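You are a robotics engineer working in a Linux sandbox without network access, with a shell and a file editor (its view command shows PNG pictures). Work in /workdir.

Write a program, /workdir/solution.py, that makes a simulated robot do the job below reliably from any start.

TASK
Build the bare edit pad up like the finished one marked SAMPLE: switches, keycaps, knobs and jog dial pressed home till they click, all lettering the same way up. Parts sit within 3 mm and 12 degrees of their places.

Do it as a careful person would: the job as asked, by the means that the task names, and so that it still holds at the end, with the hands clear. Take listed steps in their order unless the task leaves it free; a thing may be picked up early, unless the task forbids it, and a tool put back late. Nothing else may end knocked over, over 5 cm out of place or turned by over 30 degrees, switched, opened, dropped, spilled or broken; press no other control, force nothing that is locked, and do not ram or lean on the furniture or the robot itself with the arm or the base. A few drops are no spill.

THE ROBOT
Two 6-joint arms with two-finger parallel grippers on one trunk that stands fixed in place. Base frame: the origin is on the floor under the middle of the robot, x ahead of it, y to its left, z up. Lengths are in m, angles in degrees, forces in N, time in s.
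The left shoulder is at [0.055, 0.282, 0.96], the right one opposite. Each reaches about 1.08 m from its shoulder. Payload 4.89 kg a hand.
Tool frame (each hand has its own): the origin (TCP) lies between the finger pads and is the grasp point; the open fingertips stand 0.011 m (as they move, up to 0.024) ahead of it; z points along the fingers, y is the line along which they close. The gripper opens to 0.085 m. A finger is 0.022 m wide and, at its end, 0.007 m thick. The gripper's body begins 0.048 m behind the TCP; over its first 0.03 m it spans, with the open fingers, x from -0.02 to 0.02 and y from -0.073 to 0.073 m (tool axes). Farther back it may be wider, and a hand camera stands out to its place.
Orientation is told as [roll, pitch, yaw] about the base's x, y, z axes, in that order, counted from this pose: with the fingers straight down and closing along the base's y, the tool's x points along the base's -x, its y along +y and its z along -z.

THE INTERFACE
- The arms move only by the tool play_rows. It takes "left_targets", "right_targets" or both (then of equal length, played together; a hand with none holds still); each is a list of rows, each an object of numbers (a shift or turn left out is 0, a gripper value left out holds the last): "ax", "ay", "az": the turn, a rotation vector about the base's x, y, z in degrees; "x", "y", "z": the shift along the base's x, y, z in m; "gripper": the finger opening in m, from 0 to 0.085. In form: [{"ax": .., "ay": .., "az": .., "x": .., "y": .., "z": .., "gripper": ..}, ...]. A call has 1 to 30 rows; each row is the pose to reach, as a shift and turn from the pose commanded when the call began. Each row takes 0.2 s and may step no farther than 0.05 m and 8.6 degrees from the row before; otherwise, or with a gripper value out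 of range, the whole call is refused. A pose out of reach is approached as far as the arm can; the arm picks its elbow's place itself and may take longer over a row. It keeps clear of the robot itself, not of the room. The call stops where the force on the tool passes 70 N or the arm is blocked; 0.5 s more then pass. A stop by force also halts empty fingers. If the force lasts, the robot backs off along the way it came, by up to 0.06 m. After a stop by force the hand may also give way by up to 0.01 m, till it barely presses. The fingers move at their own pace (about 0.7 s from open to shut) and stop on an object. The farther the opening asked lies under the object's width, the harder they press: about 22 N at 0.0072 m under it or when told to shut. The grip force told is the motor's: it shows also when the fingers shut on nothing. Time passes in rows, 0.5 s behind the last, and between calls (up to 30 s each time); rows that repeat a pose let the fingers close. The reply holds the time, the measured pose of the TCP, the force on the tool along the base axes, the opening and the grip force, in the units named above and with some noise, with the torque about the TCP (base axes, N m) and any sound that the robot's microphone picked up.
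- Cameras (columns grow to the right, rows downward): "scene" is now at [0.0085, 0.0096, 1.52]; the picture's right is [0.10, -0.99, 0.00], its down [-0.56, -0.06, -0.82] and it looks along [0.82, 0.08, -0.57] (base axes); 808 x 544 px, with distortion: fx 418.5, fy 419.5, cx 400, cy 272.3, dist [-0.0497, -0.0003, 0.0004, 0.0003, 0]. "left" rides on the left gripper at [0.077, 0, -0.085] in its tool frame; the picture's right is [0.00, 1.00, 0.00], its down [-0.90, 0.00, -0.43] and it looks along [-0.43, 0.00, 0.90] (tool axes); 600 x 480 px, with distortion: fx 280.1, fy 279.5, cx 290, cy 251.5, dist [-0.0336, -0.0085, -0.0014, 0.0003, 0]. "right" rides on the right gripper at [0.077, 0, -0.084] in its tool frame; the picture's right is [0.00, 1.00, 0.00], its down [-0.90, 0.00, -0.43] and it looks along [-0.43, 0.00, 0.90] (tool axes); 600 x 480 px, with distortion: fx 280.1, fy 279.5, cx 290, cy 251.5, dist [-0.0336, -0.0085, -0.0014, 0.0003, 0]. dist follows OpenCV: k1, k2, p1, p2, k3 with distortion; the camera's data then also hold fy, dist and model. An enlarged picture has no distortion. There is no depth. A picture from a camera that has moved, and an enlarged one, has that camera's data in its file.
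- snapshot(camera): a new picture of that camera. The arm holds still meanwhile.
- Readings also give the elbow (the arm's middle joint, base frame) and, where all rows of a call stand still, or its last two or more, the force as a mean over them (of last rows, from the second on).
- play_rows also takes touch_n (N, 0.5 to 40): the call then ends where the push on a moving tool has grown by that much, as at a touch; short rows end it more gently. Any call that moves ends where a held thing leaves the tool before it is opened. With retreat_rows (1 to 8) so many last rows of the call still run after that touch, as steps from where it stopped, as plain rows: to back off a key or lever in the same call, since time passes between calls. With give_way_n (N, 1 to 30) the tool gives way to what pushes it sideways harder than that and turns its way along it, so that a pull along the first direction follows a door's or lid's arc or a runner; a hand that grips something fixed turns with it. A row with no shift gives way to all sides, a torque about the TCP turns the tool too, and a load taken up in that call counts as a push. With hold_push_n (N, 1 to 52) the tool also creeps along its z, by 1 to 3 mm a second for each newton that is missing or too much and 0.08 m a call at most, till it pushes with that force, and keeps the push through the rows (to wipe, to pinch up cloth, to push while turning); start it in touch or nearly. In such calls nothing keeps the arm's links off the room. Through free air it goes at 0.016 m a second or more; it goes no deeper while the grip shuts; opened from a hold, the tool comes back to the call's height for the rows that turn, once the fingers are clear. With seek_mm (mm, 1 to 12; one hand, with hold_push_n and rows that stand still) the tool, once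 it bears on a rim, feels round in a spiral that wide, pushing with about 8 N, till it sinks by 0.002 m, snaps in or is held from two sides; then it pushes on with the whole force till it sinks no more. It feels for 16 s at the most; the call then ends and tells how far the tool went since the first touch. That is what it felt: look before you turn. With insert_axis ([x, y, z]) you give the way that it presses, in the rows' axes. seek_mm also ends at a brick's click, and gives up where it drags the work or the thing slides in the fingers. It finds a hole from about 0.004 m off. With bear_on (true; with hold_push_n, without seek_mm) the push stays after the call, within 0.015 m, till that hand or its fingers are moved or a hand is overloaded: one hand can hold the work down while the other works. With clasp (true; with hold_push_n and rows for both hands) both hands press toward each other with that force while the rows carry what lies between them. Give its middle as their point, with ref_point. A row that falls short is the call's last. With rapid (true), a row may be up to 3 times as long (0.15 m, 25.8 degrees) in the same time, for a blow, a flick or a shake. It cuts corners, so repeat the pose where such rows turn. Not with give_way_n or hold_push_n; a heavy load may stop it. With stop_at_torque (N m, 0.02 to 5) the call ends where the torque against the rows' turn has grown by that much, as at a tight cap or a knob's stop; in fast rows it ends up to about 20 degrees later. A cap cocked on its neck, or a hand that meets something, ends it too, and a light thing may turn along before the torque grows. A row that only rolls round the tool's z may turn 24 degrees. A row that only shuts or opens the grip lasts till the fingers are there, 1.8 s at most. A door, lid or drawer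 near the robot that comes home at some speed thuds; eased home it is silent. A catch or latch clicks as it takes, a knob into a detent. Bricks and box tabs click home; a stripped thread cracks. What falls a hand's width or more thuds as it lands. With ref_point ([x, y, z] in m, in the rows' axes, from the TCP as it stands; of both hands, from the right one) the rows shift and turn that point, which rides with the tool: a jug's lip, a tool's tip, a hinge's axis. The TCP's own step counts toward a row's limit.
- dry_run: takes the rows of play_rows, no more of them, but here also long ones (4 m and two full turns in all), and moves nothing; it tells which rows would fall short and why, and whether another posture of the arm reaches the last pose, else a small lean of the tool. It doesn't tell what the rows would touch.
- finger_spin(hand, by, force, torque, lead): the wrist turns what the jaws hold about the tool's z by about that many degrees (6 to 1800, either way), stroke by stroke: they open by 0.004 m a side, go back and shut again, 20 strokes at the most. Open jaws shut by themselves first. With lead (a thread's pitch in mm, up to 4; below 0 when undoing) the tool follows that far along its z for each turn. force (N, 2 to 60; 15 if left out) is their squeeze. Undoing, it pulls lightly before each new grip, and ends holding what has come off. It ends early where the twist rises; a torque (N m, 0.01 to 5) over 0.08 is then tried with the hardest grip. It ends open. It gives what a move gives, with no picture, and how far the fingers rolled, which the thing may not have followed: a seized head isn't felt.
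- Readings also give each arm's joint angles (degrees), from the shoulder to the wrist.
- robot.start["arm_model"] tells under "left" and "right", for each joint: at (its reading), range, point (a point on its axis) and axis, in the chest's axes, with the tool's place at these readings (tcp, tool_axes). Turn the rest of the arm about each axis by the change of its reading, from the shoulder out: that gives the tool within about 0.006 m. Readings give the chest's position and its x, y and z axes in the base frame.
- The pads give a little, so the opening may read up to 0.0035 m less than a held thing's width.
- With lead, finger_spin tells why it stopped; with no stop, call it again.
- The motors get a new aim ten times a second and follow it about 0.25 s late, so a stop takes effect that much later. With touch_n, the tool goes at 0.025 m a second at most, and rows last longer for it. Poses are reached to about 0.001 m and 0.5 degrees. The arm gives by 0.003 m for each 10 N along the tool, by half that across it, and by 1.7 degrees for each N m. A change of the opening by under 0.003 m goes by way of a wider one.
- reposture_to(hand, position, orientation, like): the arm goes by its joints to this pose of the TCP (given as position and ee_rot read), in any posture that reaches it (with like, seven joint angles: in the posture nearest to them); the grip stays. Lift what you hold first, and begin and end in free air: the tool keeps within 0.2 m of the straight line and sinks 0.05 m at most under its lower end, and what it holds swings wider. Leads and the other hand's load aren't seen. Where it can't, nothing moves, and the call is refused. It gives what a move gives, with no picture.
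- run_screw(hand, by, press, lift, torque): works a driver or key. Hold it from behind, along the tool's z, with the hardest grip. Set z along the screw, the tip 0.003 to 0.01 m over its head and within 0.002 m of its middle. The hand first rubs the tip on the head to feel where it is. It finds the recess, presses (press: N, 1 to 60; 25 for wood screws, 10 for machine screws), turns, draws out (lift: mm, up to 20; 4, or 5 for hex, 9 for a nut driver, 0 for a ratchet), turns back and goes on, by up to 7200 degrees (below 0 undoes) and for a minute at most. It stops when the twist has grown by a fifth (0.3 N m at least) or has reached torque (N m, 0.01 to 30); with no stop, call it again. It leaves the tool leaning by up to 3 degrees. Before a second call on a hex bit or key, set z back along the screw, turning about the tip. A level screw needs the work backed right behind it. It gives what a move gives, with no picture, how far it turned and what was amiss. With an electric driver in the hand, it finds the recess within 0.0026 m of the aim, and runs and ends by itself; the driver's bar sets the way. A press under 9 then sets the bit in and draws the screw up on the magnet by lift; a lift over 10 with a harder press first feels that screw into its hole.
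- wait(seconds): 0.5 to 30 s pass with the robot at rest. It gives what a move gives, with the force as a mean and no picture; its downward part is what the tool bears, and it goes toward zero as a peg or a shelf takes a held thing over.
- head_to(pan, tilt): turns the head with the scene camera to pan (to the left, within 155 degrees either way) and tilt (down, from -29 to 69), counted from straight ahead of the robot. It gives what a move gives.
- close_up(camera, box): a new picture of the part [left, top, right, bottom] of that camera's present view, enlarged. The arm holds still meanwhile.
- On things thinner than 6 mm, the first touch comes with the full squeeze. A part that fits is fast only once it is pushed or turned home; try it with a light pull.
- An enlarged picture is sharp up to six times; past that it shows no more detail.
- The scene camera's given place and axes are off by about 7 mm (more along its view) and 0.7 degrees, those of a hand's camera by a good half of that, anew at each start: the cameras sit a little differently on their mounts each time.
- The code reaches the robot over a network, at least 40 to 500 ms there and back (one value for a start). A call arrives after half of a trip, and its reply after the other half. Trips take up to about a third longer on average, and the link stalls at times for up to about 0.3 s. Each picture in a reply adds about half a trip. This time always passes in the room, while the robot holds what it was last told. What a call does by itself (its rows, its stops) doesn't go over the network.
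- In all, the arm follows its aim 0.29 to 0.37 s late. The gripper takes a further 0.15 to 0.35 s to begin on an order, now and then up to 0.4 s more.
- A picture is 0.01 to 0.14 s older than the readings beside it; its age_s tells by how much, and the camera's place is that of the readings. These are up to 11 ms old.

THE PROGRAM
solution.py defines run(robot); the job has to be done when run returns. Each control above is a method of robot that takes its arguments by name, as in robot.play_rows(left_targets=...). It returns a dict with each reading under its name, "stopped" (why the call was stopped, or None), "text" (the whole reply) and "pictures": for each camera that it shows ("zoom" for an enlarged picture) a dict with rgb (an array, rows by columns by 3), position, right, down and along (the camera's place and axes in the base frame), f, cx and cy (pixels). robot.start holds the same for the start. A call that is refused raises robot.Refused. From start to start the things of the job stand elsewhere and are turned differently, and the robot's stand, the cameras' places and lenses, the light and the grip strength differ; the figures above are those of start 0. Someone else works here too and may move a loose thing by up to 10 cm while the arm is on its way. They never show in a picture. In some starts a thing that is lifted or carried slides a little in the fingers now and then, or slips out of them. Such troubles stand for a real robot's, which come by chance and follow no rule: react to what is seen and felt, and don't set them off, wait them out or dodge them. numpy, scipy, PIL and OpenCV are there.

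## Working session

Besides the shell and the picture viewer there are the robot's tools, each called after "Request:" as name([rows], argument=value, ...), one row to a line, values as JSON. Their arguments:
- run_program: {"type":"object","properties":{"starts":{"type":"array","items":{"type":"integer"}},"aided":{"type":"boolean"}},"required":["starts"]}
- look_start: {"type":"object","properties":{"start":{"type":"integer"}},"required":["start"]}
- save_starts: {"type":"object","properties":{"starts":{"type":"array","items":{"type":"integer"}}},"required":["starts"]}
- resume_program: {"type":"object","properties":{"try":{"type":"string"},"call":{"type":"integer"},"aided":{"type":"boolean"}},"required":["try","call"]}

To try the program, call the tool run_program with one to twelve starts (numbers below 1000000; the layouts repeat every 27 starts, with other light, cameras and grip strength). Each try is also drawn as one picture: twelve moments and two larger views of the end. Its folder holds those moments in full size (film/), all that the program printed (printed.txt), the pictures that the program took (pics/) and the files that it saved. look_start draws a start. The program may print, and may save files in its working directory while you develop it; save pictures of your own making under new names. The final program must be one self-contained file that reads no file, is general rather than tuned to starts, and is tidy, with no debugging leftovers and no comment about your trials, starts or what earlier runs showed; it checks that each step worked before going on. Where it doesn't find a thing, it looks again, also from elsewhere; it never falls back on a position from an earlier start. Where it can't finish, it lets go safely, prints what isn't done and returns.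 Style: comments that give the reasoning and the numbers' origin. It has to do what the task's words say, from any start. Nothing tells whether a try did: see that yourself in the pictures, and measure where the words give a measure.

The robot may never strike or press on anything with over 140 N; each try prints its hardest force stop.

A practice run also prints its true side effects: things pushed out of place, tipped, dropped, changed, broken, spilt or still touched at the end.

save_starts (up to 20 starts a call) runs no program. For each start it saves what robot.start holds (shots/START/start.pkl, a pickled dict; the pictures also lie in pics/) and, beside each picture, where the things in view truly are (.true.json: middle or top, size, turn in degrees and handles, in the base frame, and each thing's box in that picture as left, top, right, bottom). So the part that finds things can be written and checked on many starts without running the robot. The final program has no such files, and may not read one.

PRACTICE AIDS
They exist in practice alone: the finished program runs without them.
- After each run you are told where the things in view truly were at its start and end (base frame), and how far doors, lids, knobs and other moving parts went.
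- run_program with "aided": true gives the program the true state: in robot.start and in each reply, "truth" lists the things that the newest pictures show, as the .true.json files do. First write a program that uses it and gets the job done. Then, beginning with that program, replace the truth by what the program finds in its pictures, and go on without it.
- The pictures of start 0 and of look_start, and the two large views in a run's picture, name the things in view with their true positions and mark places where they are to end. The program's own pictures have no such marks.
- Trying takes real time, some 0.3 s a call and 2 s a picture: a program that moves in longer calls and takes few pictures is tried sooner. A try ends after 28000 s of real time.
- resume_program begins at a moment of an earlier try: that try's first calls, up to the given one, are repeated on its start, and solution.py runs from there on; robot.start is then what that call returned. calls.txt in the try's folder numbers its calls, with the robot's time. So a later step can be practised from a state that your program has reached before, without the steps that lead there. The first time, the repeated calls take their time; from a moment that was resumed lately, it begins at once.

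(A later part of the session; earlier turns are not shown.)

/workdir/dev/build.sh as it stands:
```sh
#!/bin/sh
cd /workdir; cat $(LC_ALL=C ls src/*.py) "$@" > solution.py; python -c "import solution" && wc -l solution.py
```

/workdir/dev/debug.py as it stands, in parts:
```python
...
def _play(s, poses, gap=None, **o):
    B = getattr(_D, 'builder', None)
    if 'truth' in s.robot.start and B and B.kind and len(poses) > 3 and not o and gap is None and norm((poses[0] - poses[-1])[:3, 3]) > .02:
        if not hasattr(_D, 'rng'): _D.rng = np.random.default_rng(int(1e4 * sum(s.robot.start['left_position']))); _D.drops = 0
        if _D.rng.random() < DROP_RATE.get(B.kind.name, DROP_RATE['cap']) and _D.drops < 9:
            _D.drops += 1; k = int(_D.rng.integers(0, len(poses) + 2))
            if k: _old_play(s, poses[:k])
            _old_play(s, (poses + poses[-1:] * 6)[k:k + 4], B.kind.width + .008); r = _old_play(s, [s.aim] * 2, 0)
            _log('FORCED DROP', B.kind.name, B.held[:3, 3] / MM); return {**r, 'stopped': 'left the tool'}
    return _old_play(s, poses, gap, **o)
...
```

```bash
cd /workdir && export OMP_NUM_THREADS=1 && sed -n '/^ 20[0-9] .*SEAT/,/^ 27[0-9] /p' runs/018_start15/log.txt | cut -c1-160 | head -32; echo; grep -E "truth (small|stop)|FORCED|id knob.*q 0.[6-9]|id black.*q 0.[6-9]|grasp knob" runs/018_start13/log.txt | sed -n '/FORCED DROP black/,$p' | cut -c1-150 | head -40
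```

```text
 204   281 SEAT 2 switch True
 207   285       truth key switch [915. 128. 807.] 179.0 0
 212   289   id switch [208, 212] [973.  420.8 787.4] -> switch q 0.87 [973.9 420.9 780. ] yaw 61.2 tilt 0.0 cpu 1.4
 212   289   grasp switch left cost 3.3 seat slant 6 lean 6 tip [-0.  -2.   7.5] stretch 0.786 roll -38 clash 0.0 cpu 0.2
 217   302     settle [ 0.4  0.1 -1.1] -> [0.3 0.1 0.4] 1 rot [0.1 0.2 0.2]
 220   305     settle [-0.1 -1.1  0.6] -> [-0.2  0.5 -0.1] 2 rot [0.1 0.2 0.2]
 222   308    ! play_rows stopped in row 1 (left hand): the held thing left the tool; the comman []
 222   308 MISHAP it slipped as it was lifted
 228   316       truth key switch [974. 421. 788.] -113.0 0
 233   319   id switch [229, 233] [973.9 420.9 790.4] -> switch q 0.89 [974.3 420.9 780. ] yaw 67.0 tilt 0.0 cpu 1.5
 233   319   grasp switch left cost 4.0 seat slant 6 lean 6 tip [0.  0.  7.5] stretch 0.799 roll 60 clash 0.0 cpu 0.3
 237   330     settle [-0.   0.4 -0.5] -> [-0.   0.4 -0.5] 0 rot [ 0.1 -0.1 -0.2]
 241   334     settle [-0.2  0.2 -0.9] -> [ 0.4 -0.3 -0.1] 3 rot [ 0.1 -0.1 -0.2]
 244   339 MISHAP the fingers didn't close on its sides
 248   343       truth key switch [974. 436. 788.] -103.0 0
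 253   348   id switch [249, 253] [972.8 437.4 787.4] -> switch q 0.83 [973.7 436.5 780. ] yaw 76.7 tilt 0.0 cpu 1.5
 253   348   grasp switch left cost 3.3 seat slant 6 lean 6 tip [-0.  -2.   7.5] stretch 0.784 roll -23 clash 0.0 cpu 0.2
 257   360     settle [-0.1  0.2  0.5] -> [-0.1  0.2  0.5] 0 rot [0.  0.  0.2]
 258   361     settle [0.2 0.1 0.6] -> [0.2 0.1 0.6] 0 rot [0.  0.  0.2]
 260   364   picked switch gap 15.6
 263   370       truth key switch [915. 105. 842.] 180.0 0
 263   370     pad 263 True 0.79 moved [-0.2 -0.1  0. ] 0.10 cpu 0.6
 265   374     settle [-0.4  0.   1. ] -> [-0.3  0.  -0.2] 1 rot [-0.1  0.1 -0. ]
 267   375     held switch 267 0.78 0.78 [0. 0. 0.] gap 15.6
 267   375     pad 267 True 0.90 moved [-0.  -0.3  0. ] -0.14 cpu 0.1
 268   377     settle [-0.3  0.4  0.1] -> [-0.3  0.4  0.1] 0 rot [-0.1  0.1  0.1]
 269   379    ! play_rows stopped in row 9 (left hand): it sank and bears again, or is held from ['heard: snap']
 269   379   press switch True end [-0.1  0.3  0.2] : it sank and bears again, or is held from two 
 273   383   home switch True 273 q 0.87 [-0.1 -0.1  0. ] yaw 0.0 tilt 0.0

 675  1007 FORCED DROP black keycap [814.8  52.4 843.6]
 681  1014       truth stop keycap [798.  -2. 810.] -82.0 0
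 702  1046   id black keycap [698, 702] [720.   72.3 797.5] -> knob q 0.82 [719.2  71.4 779.9] yaw 8.3 tilt 0.0 cpu 1.2
 710  1056   id black keycap [706, 710] [739.5 372.3 794.5] -> knob q 0.84 [739.4 372.  779.9] yaw 2.9 tilt 0.0 cpu 1.3
 726  1082   id black keycap [722, 726] [805.5  -1.2 809.5] -> black keycap q 0.88 [798.   -2.4 803.8] yaw -81.3 tilt 0.0 cpu 5.7 0.98 0.06 0.78 0.04
 740  1108 FORCED DROP black keycap [825.1  77.5 846.5]
 746  1116       truth stop keycap [802.  32. 810.] -91.0 0
 767  1148   id black keycap [763, 767] [720.   72.3 797.5] -> knob q 0.85 [719.4  71.5 779.9] yaw 11.7 tilt 0.0 cpu 1.4
 775  1159   id black keycap [771, 775] [739.5 372.3 794.5] -> knob q 0.85 [739.5 372.  779.9] yaw -11.5 tilt 0.0 cpu 1.3
 783  1172   id black keycap [779, 783] [808.5  36.3 812.5] -> black keycap q 0.88 [802.1  32.4 804.1] yaw -91.3 tilt 2.6 cpu 5.5 0.98 0.07 0.77 0.04
 795  1196       truth stop keycap [825.  78. 850.] -91.0 3
 811  1219       truth stop keycap [824.  78. 817.] -90.0 0
 870  1309   id knob [866, 870] [739.5 372.3 794.1] -> knob q 0.86 [739.4 372.  779.9] yaw 5.3 tilt 0.0 cpu 1.0
 870  1309   grasp knob left cost 0.2 seat slant 6 lean 6 tip [0.5 0.  2.6] stretch 0.546 roll -2 clash 0.0 cpu 0.5
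 885  1340 FORCED DROP knob [823.1 148.1 847.2]
 912  1373   id knob [908, 912] [720.   72.3 794.1] -> knob q 0.81 [719.4  71.4 779.9] yaw 8.8 tilt 0.0 cpu 1.0
 912  1373   grasp knob left cost 0.2 seat slant 6 lean 6 tip [ 0.5 -0.3  2.6] stretch 0.611 roll -4 clash 0.0 cpu 0.6
 994  1521       truth small pad knob [873.  14. 814.] -50.0 0
 994  1521       truth small pad knob [807. 191. 802.] -157.0 0
 999  1525   id knob [995, 999] [806.5 191.  806.1] -> knob q 0.79 [806.9 191.1 793.1] yaw 1.6 tilt 0.0 cpu 4.3
1000  1525   grasp knob left DRAG [ -0. -30.   0.] slant 5 lean 5 tip [ 9.5 -2.8 17.5] stretch 0.665 roll -8 clash 0.0 cpu 0.8
1011  1551       truth small pad knob [803. 163. 789.] 180.0 89
1016  1554   id knob [1012, 1016] [802.4 164.1 791.1] -> knob q 0.71 [803.2 171.4 789.2] yaw -91.3 tilt 90.0 cpu 4.1
1024  1568   id knob [1020, 1024] [802.4 164.1 794.1] -> knob q 0.64 [803.  171.3 789.2] yaw -90.6 tilt 90.0 cpu 4.1
1032  1580   id knob [1028, 1032] [803.5 165.5 788.1] -> knob q 0.71 [803.2 171.8 789.2] yaw -91.1 tilt 90.0 cpu 3.6
1056  1616   grasp knob left cost 7.6 DESK tilt 24 slant 10 lean 80 tip [-6.   0.   8.8] stretch 0.696 roll 101 clash 0.6 cpu 0.5
1080  1655   id knob [1076, 1080] [759.9  74.8 794.1] -> knob q 0.75 [759.1  74.3 779.9] yaw 2.2 tilt 0.0 cpu 4.2
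1080  1655   grasp knob left cost 0.4 seat slant 9 lean 9 tip [ 0.7 -0.2  3.2] stretch 0.633 roll 4 clash 0.0 cpu 0.6
1090  1679 FORCED DROP knob [777.9  58.8 837.6]
1096  1688       truth small pad knob [750.  67. 788.] -114.0 0
1101  1693   id knob [1097, 1101] [874.   14.8 800.1] -> knob q 0.77 [873.6  14.1 806. ] yaw 2.5 tilt 0.0 cpu 4.5
1110  1707   id knob [1106, 1110] [749.7  66.9 794.1] -> knob q 0.82 [749.8  66.8 779.9] yaw 9.4 tilt 0.0 cpu 1.1
1110  1707   grasp knob left cost 0.4 seat slant 9 lean 9 tip [ 0.6 -0.4  3.2] stretch 0.627 roll -4 clash 0.0 cpu 0.6
1121  1728 FORCED DROP knob [786.5  39.5 838.1]
1132  1742   id knob [1128, 1132] [873.8  14.8 797.1] -> knob q 0.78 [873.5  14.1 805.5] yaw -0.8 tilt 0.0 cpu 4.8
1149  1767   id knob [1145, 1149] [749.5  66.5 794.1] -> knob q 0.76 [749.6  66.4 779.5] yaw 3.7 tilt 0.0 cpu 4.4
1149  1767   grasp knob left cost 0.4 seat slant 9 lean 9 tip [ 0.7 -0.2  3.2] stretch 0.628 roll 6 clash 0.0 cpu 0.6
1159  1791       truth small pad knob [875. -24. 849.] -157.0 1
1175  1814       truth small pad knob [874. -24. 814.] -157.0 0
```

```bash
cd /workdir && sed -i "s/_D.drops < 9/_D.drops < 6/; s/DROP_RATE = .*/DROP_RATE = {'switch': .14, 'cap': .14, 'knob': .3, 'jog dial': .4}/" dev/debug.py && dev/build.sh dev/debug.py && rm -rf dev/src_019 && cp -r src dev/src_019 && df -h /workdir | tail -1 && du -sh runs
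```

```text
2179 solution.py
/dev/vda        252G  5.6G   76G   7% /
4.1G	runs
```

Request:
run_program(starts=[14,17,18,20,21,22,23,24,26], aided=true)

```text
start 14: the program ran to its end; ended at 1328 s after 980 calls; force stops 0; side effects: none; picture: runs/019_start14/film.png
truly, at the start (base frame, m): bare edit pad middle [0.895, 0.1, 0.798], turned -90.0 degrees; key switch middle [0.907, 0.266, 0.787], turned -107.0 degrees; rec keycap middle [0.831, -0.055, 0.786], turned -97.0 degrees; key switch middle [0.787, 0.297, 0.787], turned -65.0 degrees; play keycap middle [0.786, -0.223, 0.786], turned 95.0 degrees; key switch middle [0.774, 0.387, 0.787], turned 32.0 degrees; stop keycap middle [0.833, -0.185, 0.786], turned 114.0 degrees; key switch middle [0.943, 0.226, 0.787], turned 28.0 degrees; loop keycap middle [0.806, 0.078, 0.786], turned 142.0 degrees; key switch middle [0.807, 0.183, 0.787], turned -145.0 degrees; undo keycap middle [0.773, -0.007, 0.786], turned -173.0 degrees; key switch middle [0.875, 0.431, 0.787], turned -101.0 degrees; mark keycap middle [0.991, -0.01, 0.786], turned -133.0 degrees; key switch middle [0.767, 0.189, 0.787], turned 106.0 degrees; solo keycap middle [0.786, -0.103, 0.786], turned -63.0 degrees; key switch middle [0.981, 0.37, 0.787], turned -49.0 degrees
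truly, at the end (base frame, m): bare edit pad middle [0.895, 0.1, 0.798], turned -90.0 degrees; key switch middle [0.875, 0.174, 0.807], turned -90.0 degrees; rec keycap middle [0.875, 0.174, 0.817], turned -90.0 degrees; key switch middle [0.875, 0.151, 0.807], turned 0.0 degrees; play keycap middle [0.875, 0.151, 0.817], turned -90.0 degrees; key switch middle [0.875, 0.128, 0.807], turned 0.0 degrees; stop keycap middle [0.875, 0.128, 0.817], turned -91.0 degrees; key switch middle [0.915, 0.105, 0.807], turned 1.0 degrees; loop keycap middle [0.875, 0.105, 0.817], turned -91.0 degrees; key switch middle [0.915, 0.174, 0.807], turned 180.0 degrees; undo keycap middle [0.915, 0.174, 0.817], turned -90.0 degrees; key switch middle [0.915, 0.128, 0.807], turned 179.0 degrees; mark keycap middle [0.915, 0.151, 0.817], turned -90.0 degrees; key switch middle [0.875, 0.105, 0.807], turned 180.0 degrees; solo keycap middle [0.915, 0.128, 0.817], turned -90.0 degrees; key switch middle [0.915, 0.151, 0.807], turned 180.0 degrees
The pad is built up.

start 17: the program ran to its end; ended at 2101 s after 1534 calls; force stops 0; side effects: none; picture: runs/019_start17/film.png
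truly, at the start (base frame, m): bare edit pad middle [0.795, 0.15, 0.798], turned -90.0 degrees; key switch middle [0.688, 0.244, 0.787], turned -1.0 degrees; rec keycap middle [0.77, 0.012, 0.786], turned 61.0 degrees; key switch middle [0.892, 0.096, 0.787], turned 176.0 degrees; play keycap middle [0.742, -0.144, 0.786], turned 90.0 degrees; key switch middle [0.873, 0.226, 0.787], turned -159.0 degrees; stop keycap middle [0.755, -0.098, 0.786], turned 9.0 degrees; key switch middle [0.83, 0.31, 0.787], turned 76.0 degrees; loop keycap middle [0.682, 0.066, 0.786], turned -85.0 degrees; key switch middle [0.678, 0.293, 0.787], turned 118.0 degrees; undo keycap middle [0.812, -0.248, 0.786], turned -57.0 degrees; key switch middle [0.883, 0.268, 0.787], turned 106.0 degrees; mark keycap middle [0.884, 0.143, 0.786], turned 161.0 degrees; key switch middle [0.816, 0.363, 0.787], turned -110.0 degrees; solo keycap middle [0.727, -0.047, 0.786], turned -50.0 degrees; key switch middle [0.729, -0.006, 0.787], turned 129.0 degrees
truly, at the end (base frame, m): bare edit pad middle [0.795, 0.15, 0.798], turned -90.0 degrees; rec keycap middle [0.775, 0.224, 0.817], turned -90.0 degrees; key switch middle [0.815, 0.224, 0.807], turned 180.0 degrees; play keycap middle [0.775, 0.201, 0.817], turned -90.0 degrees; key switch middle [0.793, 0.293, 0.788], turned -102.0 degrees; stop keycap middle [0.775, 0.178, 0.817], turned -90.0 degrees; loop keycap middle [0.682, 0.066, 0.786], turned -85.0 degrees; key switch middle [0.775, 0.201, 0.807], turned -180.0 degrees; undo keycap middle [0.815, 0.224, 0.817], turned -90.0 degrees; key switch middle [0.815, 0.201, 0.807], turned -180.0 degrees; mark keycap middle [0.815, 0.201, 0.817], turned -90.0 degrees; key switch middle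 [0.775, 0.224, 0.807], turned -91.0 degrees; solo keycap middle [0.815, 0.178, 0.817], turned -90.0 degrees; save keycap middle [0.815, 0.155, 0.817], turned -90.0 degrees; small pad knob middle [0.824, 0.114, 0.814], turned -93.0 degrees; small pad knob middle [0.824, 0.076, 0.814], turned 128.0 degrees
truly, parts that move: a two piano key turns from 0 (shut) to 3 (open) degrees: -0 at the start, -0 to -0 on the way, -0 at the end; g two piano key turns from 0 (shut) to 3 (open) degrees: -0 at the start, -0 to -0 on the way, -0 at the end; b two piano key turns from 0 (shut) to 3 (open) degrees: -0 at the start, -0 to -0 on the way, -0 at the end; test key slides from 0 (shut) to 2 (open) mm: -0 at the start, -0 to -0 on the way, -0 at the end; tape play key slides from 0 (shut) to 3 (open) mm: -0 at the start, -0 to -0 on the way, -0 at the end; tape rewind key slides from 0 (shut) to 3 (open) mm: -0 at the start, -0 to -0 on the way, -0 at the end; tape stop key slides from 0 (shut) to 3 (open) mm: -0 at the start, -0 to -0 on the way, -0 at the end; monitor volume knob turns from -140 (shut) to 140 (open) degrees: 20 at the start, 20 to 20 on the way, 20 at the end
Not done: switch, yellow keycap

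start 18: the program ran to its end; ended at 4599 s after 2437 calls; force stops 0; side effects: none; picture: runs/019_start18/film.png
truly, at the start (base frame, m): bare edit pad middle [0.845, 0.05, 0.798], turned -90.0 degrees; key switch middle [0.741, 0.121, 0.787], turned 2.0 degrees; rec keycap middle [0.811, -0.116, 0.786], turned -51.0 degrees; key switch middle [0.886, 0.327, 0.787], turned 170.0 degrees; play keycap middle [0.934, -0.327, 0.786], turned 85.0 degrees; key switch middle [0.731, 0.157, 0.787], turned 163.0 degrees; stop keycap middle [0.818, -0.33, 0.786], turned -22.0 degrees; key switch middle [0.933, 0.245, 0.787], turned 38.0 degrees; loop keycap middle [0.725, -0.145, 0.786], turned 62.0 degrees; key switch middle [0.871, 0.234, 0.787], turned 149.0 degrees; undo keycap middle [0.793, -0.178, 0.786], turned -52.0 degrees; key switch middle [0.942, -0.006, 0.787], turned 76.0 degrees; mark keycap middle [0.864, -0.347, 0.786], turned 101.0 degrees; key switch middle [0.911, 0.196, 0.787], turned -44.0 degrees; solo keycap middle [0.748, -0.04, 0.786], turned 131.0 degrees; key switch middle [0.942, 0.083, 0.787], turned 45.0 degrees
truly, at the end (base frame, m): bare edit pad middle [0.845, 0.05, 0.798], turned -90.0 degrees; key switch middle [0.865, 0.124, 0.807], turned 0.0 degrees; rec keycap middle [0.825, 0.124, 0.818], turned -90.0 degrees; key switch middle [0.825, 0.078, 0.807], turned 0.0 degrees; play keycap middle [0.825, 0.101, 0.817], turned -90.0 degrees; key switch middle [0.825, 0.055, 0.81], turned -137.0 degrees; stop keycap middle [0.825, 0.078, 0.817], turned -90.0 degrees; loop keycap middle [0.725, -0.145, 0.786], turned 62.0 degrees; key switch middle [0.825, 0.124, 0.807], turned -180.0 degrees; undo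 keycap middle [0.865, 0.124, 0.817], turned -90.0 degrees; key switch middle [0.865, 0.101, 0.807], turned 0.0 degrees; mark keycap middle [0.865, 0.101, 0.817], turned -90.0 degrees; key switch middle [0.865, 0.055, 0.807], turned -90.0 degrees; solo keycap middle [0.865, 0.078, 0.817], turned -90.0 degrees; key switch middle [0.865, 0.078, 0.807], turned 0.0 degrees; save keycap middle [0.865, 0.055, 0.817], turned -90.0 degrees
truly, parts that move: monitor volume knob turns from -140 (shut) to 140 (open) degrees: 20 at the start, 20 to 20 on the way, 20 at the end; d two piano key turns from 0 (shut) to 3 (open) degrees: -0 at the start, -0 to -0 on the way, -0 at the end; c two piano key turns from 0 (shut) to 3 (open) degrees: -0 at the start, -0 to -0 on the way, -0 at the end; tape rewind key slides from 0 (shut) to 3 (open) mm: -0 at the start, -0 to -0 on the way, -0 at the end; e two piano key turns from 0 (shut) to 3 (open) degrees: -0 at the start, -0 to -0 on the way, -0 at the end; synth power switch turns from -14 (shut) to 14 (open) degrees: 14 at the start, 14 to 14 on the way, 14 at the end; tape play key slides from 0 (shut) to 3 (open) mm: -0 at the start, -0 to -0 on the way, -0 at the end; tape stop key slides from 0 (shut) to 3 (open) mm: -0 at the start, -0 to -0 on the way, -0 at the end
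Not done: switch, yellow keycap

start 20: the program ran to its end; ended at 4818 s after 3266 calls; force stops 0; side effects: spirit level tipped; spirit level was pushed out of place; picture: runs/019_start20/film.png
truly, at the start (base frame, m): bare edit pad middle [0.795, 0.1, 0.798], turned -90.0 degrees; key switch middle [0.693, 0.18, 0.787], turned 119.0 degrees; rec keycap middle [0.7, -0.003, 0.786], turned 44.0 degrees; key switch middle [0.881, 0.207, 0.787], turned -136.0 degrees; play keycap middle [0.715, -0.08, 0.786], turned 96.0 degrees; key switch middle [0.864, 0.475, 0.787], turned -149.0 degrees; stop keycap middle [0.851, -0.25, 0.786], turned 83.0 degrees; key switch middle [0.89, 0.133, 0.787], turned -135.0 degrees; loop keycap middle [0.693, 0.113, 0.786], turned -63.0 degrees; key switch middle [0.794, 0.469, 0.787], turned 120.0 degrees; undo keycap middle [0.718, -0.122, 0.786], turned 126.0 degrees; key switch middle [0.885, 0.327, 0.787], turned 76.0 degrees; mark keycap middle [0.744, -0.279, 0.786], turned 23.0 degrees; key switch middle [0.874, 0.375, 0.787], turned -65.0 degrees; solo keycap middle [0.672, -0.105, 0.786], turned -42.0 degrees; key switch middle [0.706, 0.409, 0.787], turned -124.0 degrees
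truly, at the end (base frame, m): bare edit pad middle [0.794, 0.1, 0.798], turned -90.0 degrees; key switch middle [0.814, 0.174, 0.807], turned 90.0 degrees; rec keycap middle [0.774, 0.174, 0.817], turned -90.0 degrees; play keycap middle [0.774, 0.151, 0.817], turned -90.0 degrees; key switch middle [0.814, 0.105, 0.807], turned -90.0 degrees; stop keycap middle [0.774, 0.128, 0.817], turned -90.0 degrees; key switch middle [0.774, 0.105, 0.807], turned 180.0 degrees; loop keycap middle [0.774, 0.105, 0.817], turned -90.0 degrees; undo keycap middle [0.814, 0.174, 0.817], turned -90.0 degrees; key switch middle [0.814, 0.128, 0.807], turned 0.0 degrees; mark keycap middle [0.814, 0.151, 0.817], turned -90.0 degrees; key switch middle [0.814, 0.151, 0.807], turned 0.0 degrees; solo keycap middle [0.814, 0.128, 0.817], turned -90.0 degrees; save keycap middle [0.814, 0.105, 0.817], turned -90.0 degrees; small pad knob middle [0.82, 0.027, 0.821], turned 55.0 degrees; small pad knob middle [0.823, 0.064, 0.814], turned -28.0 degrees
truly, parts that move: f two piano key turns from 0 (shut) to 3 (open) degrees: -0 at the start, -0 to -0 on the way, -0 at the end; synth power switch turns from -14 (shut) to 14 (open) degrees: 14 at the start, 14 to 14 on the way, 14 at the end; pitch wheel turns from -35 (shut) to 35 (open) degrees: 0 at the start, 0 to 0 on the way, 0 at the end; c sharp two piano key turns from 0 (shut) to 3 (open) degrees: -0 at the start, -0 to -0 on the way, -0 at the end; e two piano key turns from 0 (shut) to 3 (open) degrees: -0 at the start, -0 to -0 on the way, -0 at the end; g two piano key turns from 0 (shut) to 3 (open) degrees: -0 at the start, -0 to -0 on the way, -0 at the end; d two piano key turns from 0 (shut) to 3 (open) degrees: -0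 at the start, -0 to -0 on the way, -0 at the end; tape play key slides from 0 (shut) to 3 (open) mm: -0 at the start, -0 to -0 on the way, -0 at the end
Not done: knob

start 21: the program ran to its end; ended at 1548 s after 1163 calls; force stops 0; side effects: none; picture: runs/019_start21/film.png
truly, at the start (base frame, m): bare edit pad middle [0.795, 0.05, 0.798], turned -90.0 degrees; key switch middle [0.71, -0.034, 0.787], turned -120.0 degrees; rec keycap middle [0.811, 0.175, 0.786], turned -16.0 degrees; key switch middle [0.887, 0.099, 0.787], turned -34.0 degrees; play keycap middle [0.745, -0.243, 0.786], turned 82.0 degrees; key switch middle [0.683, 0.278, 0.787], turned 49.0 degrees; stop keycap middle [0.746, -0.147, 0.786], turned 19.0 degrees; key switch middle [0.672, 0.205, 0.787], turned 62.0 degrees; loop keycap middle [0.883, 0.004, 0.786], turned -135.0 degrees; key switch middle [0.884, 0.135, 0.787], turned -19.0 degrees; undo keycap middle [0.885, -0.047, 0.786], turned 23.0 degrees; key switch middle [0.866, 0.217, 0.787], turned 70.0 degrees; mark keycap middle [0.692, -0.313, 0.786], turned -103.0 degrees; key switch middle [0.708, 0.047, 0.787], turned 114.0 degrees; solo keycap middle [0.718, 0.119, 0.786], turned 2.0 degrees; key switch middle [0.686, -0.101, 0.787], turned -156.0 degrees
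truly, at the end (base frame, m): bare edit pad middle [0.794, 0.047, 0.798], turned -89.0 degrees; key switch middle [0.813, 0.098, 0.807], turned -179.0 degrees; rec keycap middle [0.773, 0.12, 0.817], turned -89.0 degrees; key switch middle [0.814, 0.052, 0.807], turned -89.0 degrees; play keycap middle [0.773, 0.097, 0.817], turned -88.0 degrees; key switch middle [0.774, 0.051, 0.807], turned 91.0 degrees; stop keycap middle [0.774, 0.074, 0.817], turned -88.0 degrees; key switch middle [0.774, 0.074, 0.807], turned 0.0 degrees; loop keycap middle [0.774, 0.051, 0.817], turned -88.0 degrees; key switch middle [0.773, 0.12, 0.807], turned 0.0 degrees; undo keycap middle [0.813, 0.121, 0.817], turned -90.0 degrees; mark keycap middle [0.813, 0.098, 0.817], turned -90.0 degrees; key switch middle [0.813, 0.121, 0.807], turned 90.0 degrees; solo keycap middle [0.814, 0.075, 0.817], turned -89.0 degrees; key switch middle [0.814, 0.075, 0.807], turned -180.0 degrees; save keycap middle [0.814, 0.052, 0.817], turned -89.0 degrees
The pad is built up.

start 22: the program ran to its end; ended at 1551 s after 1073 calls; force stops 0; side effects: none; picture: runs/019_start22/film.png
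truly, at the start (base frame, m): bare edit pad middle [0.845, 0.15, 0.798], turned -90.0 degrees; key switch middle [0.886, 0.296, 0.787], turned -101.0 degrees; rec keycap middle [0.751, 0.079, 0.786], turned -32.0 degrees; key switch middle [0.774, 0.467, 0.787], turned -47.0 degrees; play keycap middle [0.789, -0.176, 0.786], turned 82.0 degrees; key switch middle [0.833, 0.453, 0.787], turned 53.0 degrees; stop keycap middle [0.745, -0.214, 0.786], turned -127.0 degrees; key switch middle [0.746, 0.538, 0.787], turned 114.0 degrees; loop keycap middle [0.949, 0.172, 0.786], turned -157.0 degrees; key switch middle [0.927, 0.261, 0.787], turned 160.0 degrees; undo keycap middle [0.775, -0.1, 0.786], turned -177.0 degrees; key switch middle [0.92, 0.452, 0.787], turned -58.0 degrees; mark keycap middle [0.76, 0.235, 0.786], turned -54.0 degrees; key switch middle [0.763, 0.188, 0.787], turned -14.0 degrees; solo keycap middle [0.727, 0.023, 0.786], turned 86.0 degrees; key switch middle [0.738, 0.348, 0.787], turned -74.0 degrees
truly, at the end (base frame, m): bare edit pad middle [0.845, 0.15, 0.798], turned -90.0 degrees; key switch middle [0.865, 0.224, 0.807], turned -90.0 degrees; rec keycap middle [0.825, 0.224, 0.817], turned -90.0 degrees; play keycap middle [0.825, 0.201, 0.817], turned -90.0 degrees; stop keycap middle [0.825, 0.178, 0.817], turned -87.0 degrees; key switch middle [0.865, 0.155, 0.807], turned 0.0 degrees; loop keycap middle [0.825, 0.155, 0.817], turned -91.0 degrees; key switch middle [0.865, 0.201, 0.807], turned 180.0 degrees; undo keycap middle [0.865, 0.224, 0.817], turned -90.0 degrees; key switch middle [0.865, 0.178, 0.807], turned 0.0 degrees; mark keycap middle [0.865, 0.201, 0.817], turned -90.0 degrees; solo keycap middle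 [0.865, 0.178, 0.817], turned -91.0 degrees; save keycap middle [0.865, 0.155, 0.817], turned -90.0 degrees; small pad knob middle [0.874, 0.076, 0.814], turned -46.0 degrees; small pad knob middle [0.874, 0.114, 0.814], turned 20.0 degrees; jog dial middle [0.828, 0.095, 0.814], turned 120.0 degrees
The pad is built up.

start 23: the program ran to its end; ended at 1977 s after 1094 calls; force stops 0; side effects: none; picture: runs/019_start23/film.png
truly, at the start (base frame, m): bare edit pad middle [0.895, 0.1, 0.798], turned -90.0 degrees; key switch middle [0.949, 0.235, 0.787], turned -126.0 degrees; rec keycap middle [0.804, 0.132, 0.786], turned -117.0 degrees; key switch middle [0.877, -0.046, 0.787], turned -121.0 degrees; play keycap middle [0.814, 0.171, 0.786], turned -21.0 degrees; key switch middle [0.907, 0.428, 0.787], turned -169.0 degrees; stop keycap middle [0.814, -0.314, 0.786], turned 70.0 degrees; key switch middle [0.81, -0.039, 0.787], turned -9.0 degrees; loop keycap middle [0.775, -0.067, 0.786], turned -87.0 degrees; key switch middle [0.792, 0.424, 0.787], turned -66.0 degrees; undo keycap middle [0.77, -0.218, 0.786], turned 141.0 degrees; key switch middle [0.928, 0.29, 0.787], turned 97.0 degrees; mark keycap middle [0.81, -0.152, 0.786], turned 32.0 degrees; key switch middle [0.767, 0.288, 0.787], turned 154.0 degrees; solo keycap middle [0.819, -0.072, 0.786], turned -91.0 degrees; key switch middle [0.988, -0.002, 0.787], turned -23.0 degrees
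truly, at the end (base frame, m): bare edit pad middle [0.895, 0.1, 0.798], turned -90.0 degrees; rec keycap middle [0.875, 0.174, 0.817], turned -90.0 degrees; key switch middle [0.915, 0.174, 0.807], turned -90.0 degrees; play keycap middle [0.875, 0.151, 0.817], turned -90.0 degrees; key switch middle [0.875, 0.174, 0.807], turned -180.0 degrees; stop keycap middle [0.875, 0.128, 0.817], turned -91.0 degrees; key switch middle [0.875, 0.105, 0.807], turned -180.0 degrees; loop keycap middle [0.875, 0.105, 0.817], turned -90.0 degrees; undo keycap middle [0.915, 0.174, 0.817], turned -90.0 degrees; key switch middle [0.915, 0.105, 0.807], turned 0.0 degrees; mark keycap middle [0.915, 0.151, 0.817], turned -90.0 degrees; solo keycap middle [0.915, 0.128, 0.817], turned -90.0 degrees; save keycap middle [0.915, 0.105, 0.817], turned -90.0 degrees; small pad knob middle [0.924, 0.026, 0.814], turned 109.0 degrees; small pad knob middle [0.924, 0.064, 0.814], turned 31.0 degrees; jog dial middle [0.878, 0.045, 0.814], turned 85.0 degrees
The pad is built up.

start 24: the program ran to its end; ended at 1689 s after 1202 calls; force stops 0; side effects: none; picture: runs/019_start24/film.png
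truly, at the start (base frame, m): bare edit pad middle [0.845, 0.05, 0.798], turned -90.0 degrees; key switch middle [0.914, 0.404, 0.787], turned -8.0 degrees; rec keycap middle [0.714, 0.015, 0.786], turned 92.0 degrees; key switch middle [0.908, 0.215, 0.787], turned 150.0 degrees; play keycap middle [0.763, 0.003, 0.786], turned 105.0 degrees; key switch middle [0.752, 0.041, 0.787], turned 103.0 degrees; stop keycap middle [0.749, -0.155, 0.786], turned 32.0 degrees; key switch middle [0.77, 0.084, 0.787], turned -8.0 degrees; loop keycap middle [0.737, -0.061, 0.786], turned -133.0 degrees; key switch middle [0.889, 0.272, 0.787], turned -120.0 degrees; undo keycap middle [0.792, -0.261, 0.786], turned 104.0 degrees; key switch middle [0.945, 0.136, 0.787], turned -57.0 degrees; mark keycap middle [0.803, -0.21, 0.786], turned 95.0 degrees; solo keycap middle [0.727, 0.101, 0.786], turned -171.0 degrees; key switch middle [0.715, 0.148, 0.787], turned -4.0 degrees; save keycap middle [0.948, 0.008, 0.786], turned -110.0 degrees
truly, at the end (base frame, m): bare edit pad middle [0.845, 0.05, 0.798], turned -90.0 degrees; key switch middle [0.825, 0.101, 0.807], turned -90.0 degrees; rec keycap middle [0.825, 0.124, 0.817], turned -90.0 degrees; key switch middle [0.865, 0.055, 0.807], turned 90.0 degrees; play keycap middle [0.825, 0.101, 0.817], turned -90.0 degrees; key switch middle [0.865, 0.124, 0.807], turned 90.0 degrees; stop keycap middle [0.825, 0.078, 0.817], turned -90.0 degrees; loop keycap middle [0.825, 0.055, 0.817], turned -89.0 degrees; key switch middle [0.825, 0.124, 0.807], turned -90.0 degrees; undo keycap middle [0.865, 0.124, 0.817], turned -90.0 degrees; mark keycap middle [0.865, 0.101, 0.817], turned -90.0 degrees; key switch middle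 [0.825, 0.078, 0.807], turned -180.0 degrees; solo keycap middle [0.865, 0.078, 0.817], turned -90.0 degrees; key switch middle [0.825, 0.055, 0.807], turned 90.0 degrees; save keycap middle [0.865, 0.055, 0.817], turned -90.0 degrees; small pad knob middle [0.874, 0.014, 0.814], turned -173.0 degrees
The pad is built up.

start 26: the program ran to its end; ended at 4714 s after 2455 calls; force stops 0; side effects: none; picture: runs/019_start26/film.png
truly, at the start (base frame, m): bare edit pad middle [0.895, 0.1, 0.798], turned -90.0 degrees; key switch middle [0.994, 0.171, 0.787], turned -119.0 degrees; rec keycap middle [0.896, -0.029, 0.786], turned -117.0 degrees; key switch middle [0.804, 0.203, 0.787], turned 34.0 degrees; play keycap middle [0.832, -0.046, 0.786], turned -69.0 degrees; key switch middle [0.802, 0.163, 0.787], turned 151.0 degrees; stop keycap middle [0.798, 0.03, 0.786], turned 67.0 degrees; key switch middle [0.982, 0.061, 0.787], turned -171.0 degrees; loop keycap middle [0.805, 0.08, 0.786], turned -128.0 degrees; key switch middle [0.784, 0.493, 0.787], turned -44.0 degrees; undo keycap middle [0.83, -0.182, 0.786], turned 168.0 degrees; key switch middle [0.784, 0.407, 0.787], turned 50.0 degrees; mark keycap middle [0.825, -0.278, 0.786], turned 134.0 degrees; key switch middle [0.869, 0.471, 0.787], turned 109.0 degrees; solo keycap middle [0.811, -0.091, 0.786], turned -168.0 degrees; key switch middle [0.896, 0.408, 0.787], turned 93.0 degrees
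truly, at the end (base frame, m): bare edit pad middle [0.893, 0.101, 0.798], turned -89.0 degrees; rec keycap middle [0.871, 0.175, 0.817], turned -89.0 degrees; key switch middle [0.872, 0.152, 0.807], turned 1.0 degrees; play keycap middle [0.872, 0.152, 0.817], turned -88.0 degrees; key switch middle [0.911, 0.175, 0.807], turned -178.0 degrees; stop keycap middle [0.872, 0.129, 0.817], turned -89.0 degrees; key switch middle [0.873, 0.106, 0.807], turned -179.0 degrees; loop keycap middle [0.873, 0.106, 0.817], turned -89.0 degrees; key switch middle [0.871, 0.175, 0.807], turned -89.0 degrees; undo keycap middle [0.911, 0.175, 0.817], turned -89.0 degrees; mark keycap middle [0.912, 0.152, 0.817], turned -89.0 degrees; solo keycap middle [0.912, 0.129, 0.817], turned -89.0 degrees; key switch middle [0.912, 0.152, 0.807], turned 1.0 degrees; save keycap middle [0.913, 0.106, 0.817], turned -89.0 degrees; small pad knob middle [0.923, 0.028, 0.814], turned -58.0 degrees; small pad knob middle [0.922, 0.066, 0.814], turned 155.0 degrees
truly, parts that move: tape forward key slides from 0 (shut) to 3 (open) mm: -0 at the start, -0 to -0 on the way, -0 at the end; tape stop key slides from 0 (shut) to 3 (open) mm: -0 at the start, -0 to -0 on the way, -0 at the end; tape play key slides from 0 (shut) to 3 (open) mm: -0 at the start, -0 to -0 on the way, -0 at the end; synth power switch turns from -14 (shut) to 14 (open) degrees: 14 at the start, 14 to 14 on the way, 14 at the end; f two piano key turns from 0 (shut) to 3 (open) degrees: -0 at the start, -0 to -0 on the way, -0 at the end; e two piano key turns from 0 (shut) to 3 (open) degrees: -0 at the start, -0 to -0 on the way, -0 at the end; g two piano key turns from 0 (shut) to 3 (open) degrees: -0 at the start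, -0 to -0 on the way, -0 at the end; test key slides from 0 (shut) to 2 (open) mm: -0 at the start, -0 to -0 on the way, -0 at the end
Not done: jog dial
```

```bash
cd /workdir && cat > dev/ev.sh <<'E'
#!/bin/sh
# events of one run between two call numbers
awk -v a=${2:-0} -v b=${3:-99999} '$1>=a && $1<=b' /workdir/runs/$1/log.txt | grep -E "${4:-MISHAP|False|push_home|Traceback|FORCED|DRAG|DESK|survey}" | grep -v "didn't arrive: left" | sed 's/ cpu [0-9.]*//; s/  */ /g' | cut -c1-${5:-130}
E
chmod +x dev/ev.sh; for r in 17 18 20 26; do echo "== $r"; dev/ev.sh 019_start$r 60 | head -34; done
```

```text
== 17
 143 206 FORCED DROP switch [815.5 176.8 834.3]
 163 238 push_home switch True
 185 269 FORCED DROP switch [814.4 154.4 833.7]
 206 302 push_home switch True
 288 406 MISHAP it is no longer where it was
 316 440 FORCED DROP switch [794.2 223.3 828.8]
 409 562 survey
 471 652 survey
 577 803 SEAT 7 switch False
 585 813 grasp blue keycap right cost 3.0 DESK tilt 0 slant 0 lean 0 tip [-0. -0. 1.5] stretch 0.666 roll 29 clash 0.0
 735 1028 grasp red keycap left cost 3.0 DESK tilt 0 slant 0 lean 0 tip [0. 0. 1.5] stretch 0.713 roll -9 clash 0.0
 914 1288 FORCED DROP knob [701.6 332. 846.2]
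 937 1320 grasp knob left cost 5.9 DESK tilt 12 slant 40 lean 50 tip [-0.8 0. 7.1] stretch 0.488 roll 71 clash 0.0
 975 1384 FORCED DROP knob [722.3 413. 846.1]
1123 1578 survey
1184 1669 survey
1274 1780 SEAT 7 switch False
1344 1852 survey
1409 1952 survey
1499 2060 SEAT 7 switch False
== 18
 91 154 grasp switch left cost 3.5 DESK tilt 0 slant 20 lean 20 tip [-0. -0.9 5.3] stretch 0.789 roll 4 clash 0.0
 138 240 grasp switch left cost 3.3 DESK tilt 0 slant 15 lean 15 tip [-0. -0.9 4.3] stretch 0.777 roll -34 clash 0.0
 293 505 FORCED DROP switch [824.7 77.9 833.1]
 327 557 FORCED DROP switch [823.5 78.1 833.9]
 350 602 FORCED DROP switch [818.8 83.5 834.4]
 402 695 survey
 476 847 survey
 589 1063 SEAT 6 switch False
 634 1133 survey
 701 1264 survey
 801 1451 SEAT 7 switch False
 809 1462 grasp blue keycap right cost 3.0 DESK tilt 0 slant 0 lean 0 tip [-0. -0. 1.5] stretch 0.666 roll 29 clash 0.0
 861 1564 grasp orange keycap right cost 3.0 DESK tilt 0 slant 0 lean 0 tip [0. 0. 1.5] stretch 0.701 roll 15 clash 0.0
 945 1722 push_home purple keycap True
1004 1844 press red keycap False end [-7.3 -6.7 2.4] 
1005 1846 MISHAP it doesn't catch in its seat
1058 1947 grasp green keycap right cost 3.1 DESK tilt 0 slant 0 lean 0 tip [-2. 0. 1.5] stretch 0.773 roll 87 clash 3.5
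1062 1955 MISHAP the hand was stopped on its way down
1071 1970 grasp green keycap right DRAG [-55. 0. 0.] slant 30 lean 30 tip [ 6.7 -5.5 16.4] stretch 0.681 roll -129 clash 0.0
1087 2000 grasp green keycap right cost 3.0 DESK tilt 0 slant 0 lean 0 tip [-0. 0. 1.5] stretch 0.719 roll 88 clash 0.0
1185 2183 FORCED DROP knob [808.2 76.8 836.9]
1250 2294 FORCED DROP jog dial [805.9 238.7 861.1]
1270 2327 grasp jog dial left DRAG [30. 0. 0.] slant 0 lean 0 tip [ 0. 0. 17.5] stretch 0.653 roll -90 clash 0.0
1286 2362 grasp jog dial left DRAG [30. 0. 0.] slant 0 lean 1 tip [ 0. 0. 17.5] stretch 0.668 roll -30 clash 0.0
1303 2397 grasp jog dial left DRAG [30. 0. 0.] slant 5 lean 4 tip [ 9.8 0.9 18.2] stretch 0.669 roll 0 clash 0.0
1320 2433 pad 1320 False 0.00 moved [0. 0. 0.] 0.00
1320 2433 pad 1320 False 0.00 moved [0. 0. 0.] 0.00
1333 2479 FORCED DROP jog dial [835.3 78.3 838.4]
1377 2553 grasp jog dial left cost 11.7 DESK tilt 100 slant 40 lean 105 tip [-13.7 0. 2.6] stretch 0.668 roll 82 clash 0.4
1434 2663 pad 1434 False 0.13 moved [0. 0. 0.] 0.00
1434 2663 pad 1434 False 0.13 moved [0. 0. 0.] 0.00
1445 2695 grasp jog dial left cost 6.0 DESK tilt 35 slant 35 lean 51 tip [-8.1 0. -1.9] stretch 0.759 roll 81 clash 0.0
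1539 2855 grasp switch left cost 6.0 DESK tilt 0 slant 45 lean 45 tip [4. 0. 9.3] stretch 0.625 roll 31 clash 6.7
1542 2871 MISHAP it is no longer where it was
== 20
 129 173 FORCED DROP switch [815.1 128. 834.6]
 162 218 FORCED DROP switch [825.8 141. 831.3]
 283 364 grasp switch left cost 11.2 DESK tilt 100 slant 5 lean 136 tip [ 1.5 0. 12.1] stretch 0.776 roll 30 clash 0.0
 302 395 grasp switch left cost 6.7 DESK tilt 22 slant 35 lean 55 tip [-0. 0. 5.2] stretch 0.712 roll 73 clash 0.0
 416 546 survey
 482 636 survey
 561 749 grasp switch left DRAG [15. 26. 0.] slant 0 lean 90 tip [-7.8 -0. 7.6] stretch 0.774 roll -61 clash 0.3
 577 779 grasp switch left cost 6.7 DESK tilt 22 slant 35 lean 55 tip [-0. 0. 5.2] stretch 0.779 roll -108 clash 0.0
 658 890 grasp orange keycap right cost 3.0 DESK tilt 0 slant 0 lean 0 tip [-0. 0. 1.5] stretch 0.592 roll 22 clash 0.0
 674 915 FORCED DROP orange keycap [ 716. -187.6 818.2]
 689 931 grasp orange keycap right cost 11.7 DESK tilt 100 slant 45 lean 135 tip [0. 2.2 2. ] stretch 0.596 roll -62 clash 1.3
 709 961 grasp orange keycap left cost 7.2 DESK tilt 32 slant 40 lean 65 tip [1.1 0. 2.2] stretch 0.758 roll 34 clash 0.1
 850 1144 grasp green keycap left cost 3.0 DESK tilt 0 slant 0 lean 0 tip [0. 0. 1.5] stretch 0.719 roll 35 clash 0.0
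 918 1237 grasp black keycap right DRAG [ -0. -15. 0.] slant 15 lean 15 tip [ 9.6 1.2 14. ] stretch 0.694 roll 92 clash 0.0
 939 1276 MISHAP the hand was stopped on its way down
 948 1285 grasp black keycap right DRAG [-26. -15. 0.] slant 10 lean 10 tip [ 7.8 6. 13.1] stretch 0.716 roll 121 clash 0.0
1072 1473 FORCED DROP knob [823. 26.4 841.1]
1121 1544 survey
1207 1687 survey
1335 1886 grasp knob left cost 10.2 DESK tilt 24 slant 20 lean 70 tip [-4.1 0. 14.8] stretch 0.770 roll 11 clash 16.0
1342 1902 MISHAP the hand was stopped on its way down
1397 1978 survey
1480 2125 grasp knob left DRAG [-30. 0. 0.] slant 0 lean 90 tip [ 9.2 -0. 7.8] stretch 0.673 roll 57 clash 0.0
1530 2204 grasp knob right cost 6.1 DESK tilt 12 slant 40 lean 50 tip [-0.8 0. 7.1] stretch 0.703 roll -113 clash 0.0
1543 2232 FORCED DROP knob [755.4 132.9 846. ]
1603 2312 survey
1680 2442 grasp knob left DRAG [-47.6 -27.5 0. ] slant 0 lean 90 tip [ 9.2 -0. 7.8] stretch 0.673 roll -48 clash 0.0
1736 2532 grasp knob left cost 6.1 DESK tilt 12 slant 40 lean 50 tip [-0.8 0. 7.1] stretch 0.765 roll -55 clash 0.4
1806 2628 survey
1887 2745 survey
2023 2962 SEAT 17 knob False
2076 3024 home black keycap False 2076 q 0.11 [0.2 1. 0. ] yaw -0.5 tilt 0.0
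2079 3027 home yellow keycap False 2079 q 0.98 [0.1 0.8 0. ] yaw 92.5 tilt 0.0
2101 3055 grasp black keycap left cost 6.3 DESK tilt 32 slant 35 lean 57 tip [ 1.1 -0. 2. ] stretch 0.493 roll -53 clash 0.0
== 26
 91 160 grasp switch left cost 4.3 DESK tilt 0 slant 25 lean 25 tip [0.7 0. 6.1] stretch 0.793 roll 22 clash 0.0
 102 186 FORCED DROP switch [940.3 297.6 832.1]
 133 237 FORCED DROP switch [897.8 375.2 834.2]
 184 330 grasp switch left cost 4.3 DESK tilt 0 slant 20 lean 20 tip [-0. -0.9 5.3] stretch 0.775 roll -22 clash 0.0
 245 445 MISHAP the fingers didn't close on its sides
 254 457 grasp switch left cost 8.8 DESK tilt 11 slant 30 lean 47 tip [0.9 0. 6.7] stretch 0.665 roll 90 clash 0.0
 284 515 MISHAP it slipped as it was lifted
 386 697 press switch False end [-3.2 1.5 2.2] ): it sank and bears again, or is held from two
 387 698 MISHAP it doesn't catch in its seat
 525 942 grasp switch left cost 5.9 DESK tilt 0 slant 20 lean 57 tip [ 3.5 -0. 10.1] stretch 0.790 roll -109 clash 0.8
 580 1041 grasp blue keycap right cost 7.7 DESK tilt 0 slant 10 lean 10 tip [-1.9 0. 3.4] stretch 0.661 roll -21 clash 0.0
 637 1147 grasp orange keycap right DRAG [-13. -7.5 0. ] slant 0 lean 0 tip [ 0. 0. 11.4] stretch 0.673 roll 44 clash 0.0
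 654 1185 grasp orange keycap right DRAG [13. 7.5 0. ] slant 0 lean 0 tip [ 0. 0. 11.4] stretch 0.659 roll -15 clash 0.0
 671 1216 grasp orange keycap right DRAG [ 7.5 -13. 0. ] slant 5 lean 5 tip [-6.8 -7.3 12.2] stretch 0.659 roll -1 clash 0.0
 687 1246 grasp orange keycap right DRAG [ 7.5 -13. 0. ] slant 5 lean 5 tip [-0.3 10. 12.2] stretch 0.689 roll 45 clash 0.0
 703 1276 grasp orange keycap right DRAG [ 7.5 13. 0. ] slant 5 lean 5 tip [-2.4 -9.7 12.2] stretch 0.669 roll 32 clash 0.0
 711 1297 SEAT 9 orange keycap False
 769 1402 grasp white keycap left cost 18.3 DESK tilt 0 slant 40 lean 40 tip [0. 2.9 8.6] stretch 0.757 roll 161 clash 0.0
1045 1893 FORCED DROP jog dial [902.9 154.2 839.1]
1081 1957 grasp jog dial left DRAG [13. -7.5 0. ] slant 0 lean 180 tip [-0. -0. -2.2] stretch 0.755 roll 47 clash 0.0
1100 1991 grasp jog dial left DRAG [15. 26. 0.] slant 5 lean 175 tip [-2.7 9.4 -3. ] stretch 0.771 roll 76 clash 0.0
1119 2024 grasp jog dial left cost 11.4 DESK tilt 100 slant 25 lean 155 tip [0. 1.3 9.2] stretch 0.800 roll 97 clash 0.0
1193 2156 survey
1271 2325 grasp jog dial left cost 6.2 DESK tilt 0 slant 35 lean 50 tip [-0.9 0. 6.4] stretch 0.789 roll 96 clash 0.0
1284 2357 FORCED DROP jog dial [927.2 418.2 837.1]
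1313 2408 FORCED DROP jog dial [875.4 48.1 841.3]
1361 2482 survey
1431 2621 survey
1551 2898 SEAT 18 jog dial False
1596 2961 grasp orange keycap right cost 3.3 DESK tilt 0 slant 0 lean 0 tip [ 0. -0. 1.5] stretch 0.690 roll -46 clash 0.0
1695 3152 survey
1770 3315 survey
1890 3578 SEAT 18 jog dial False
1970 3716 survey
```

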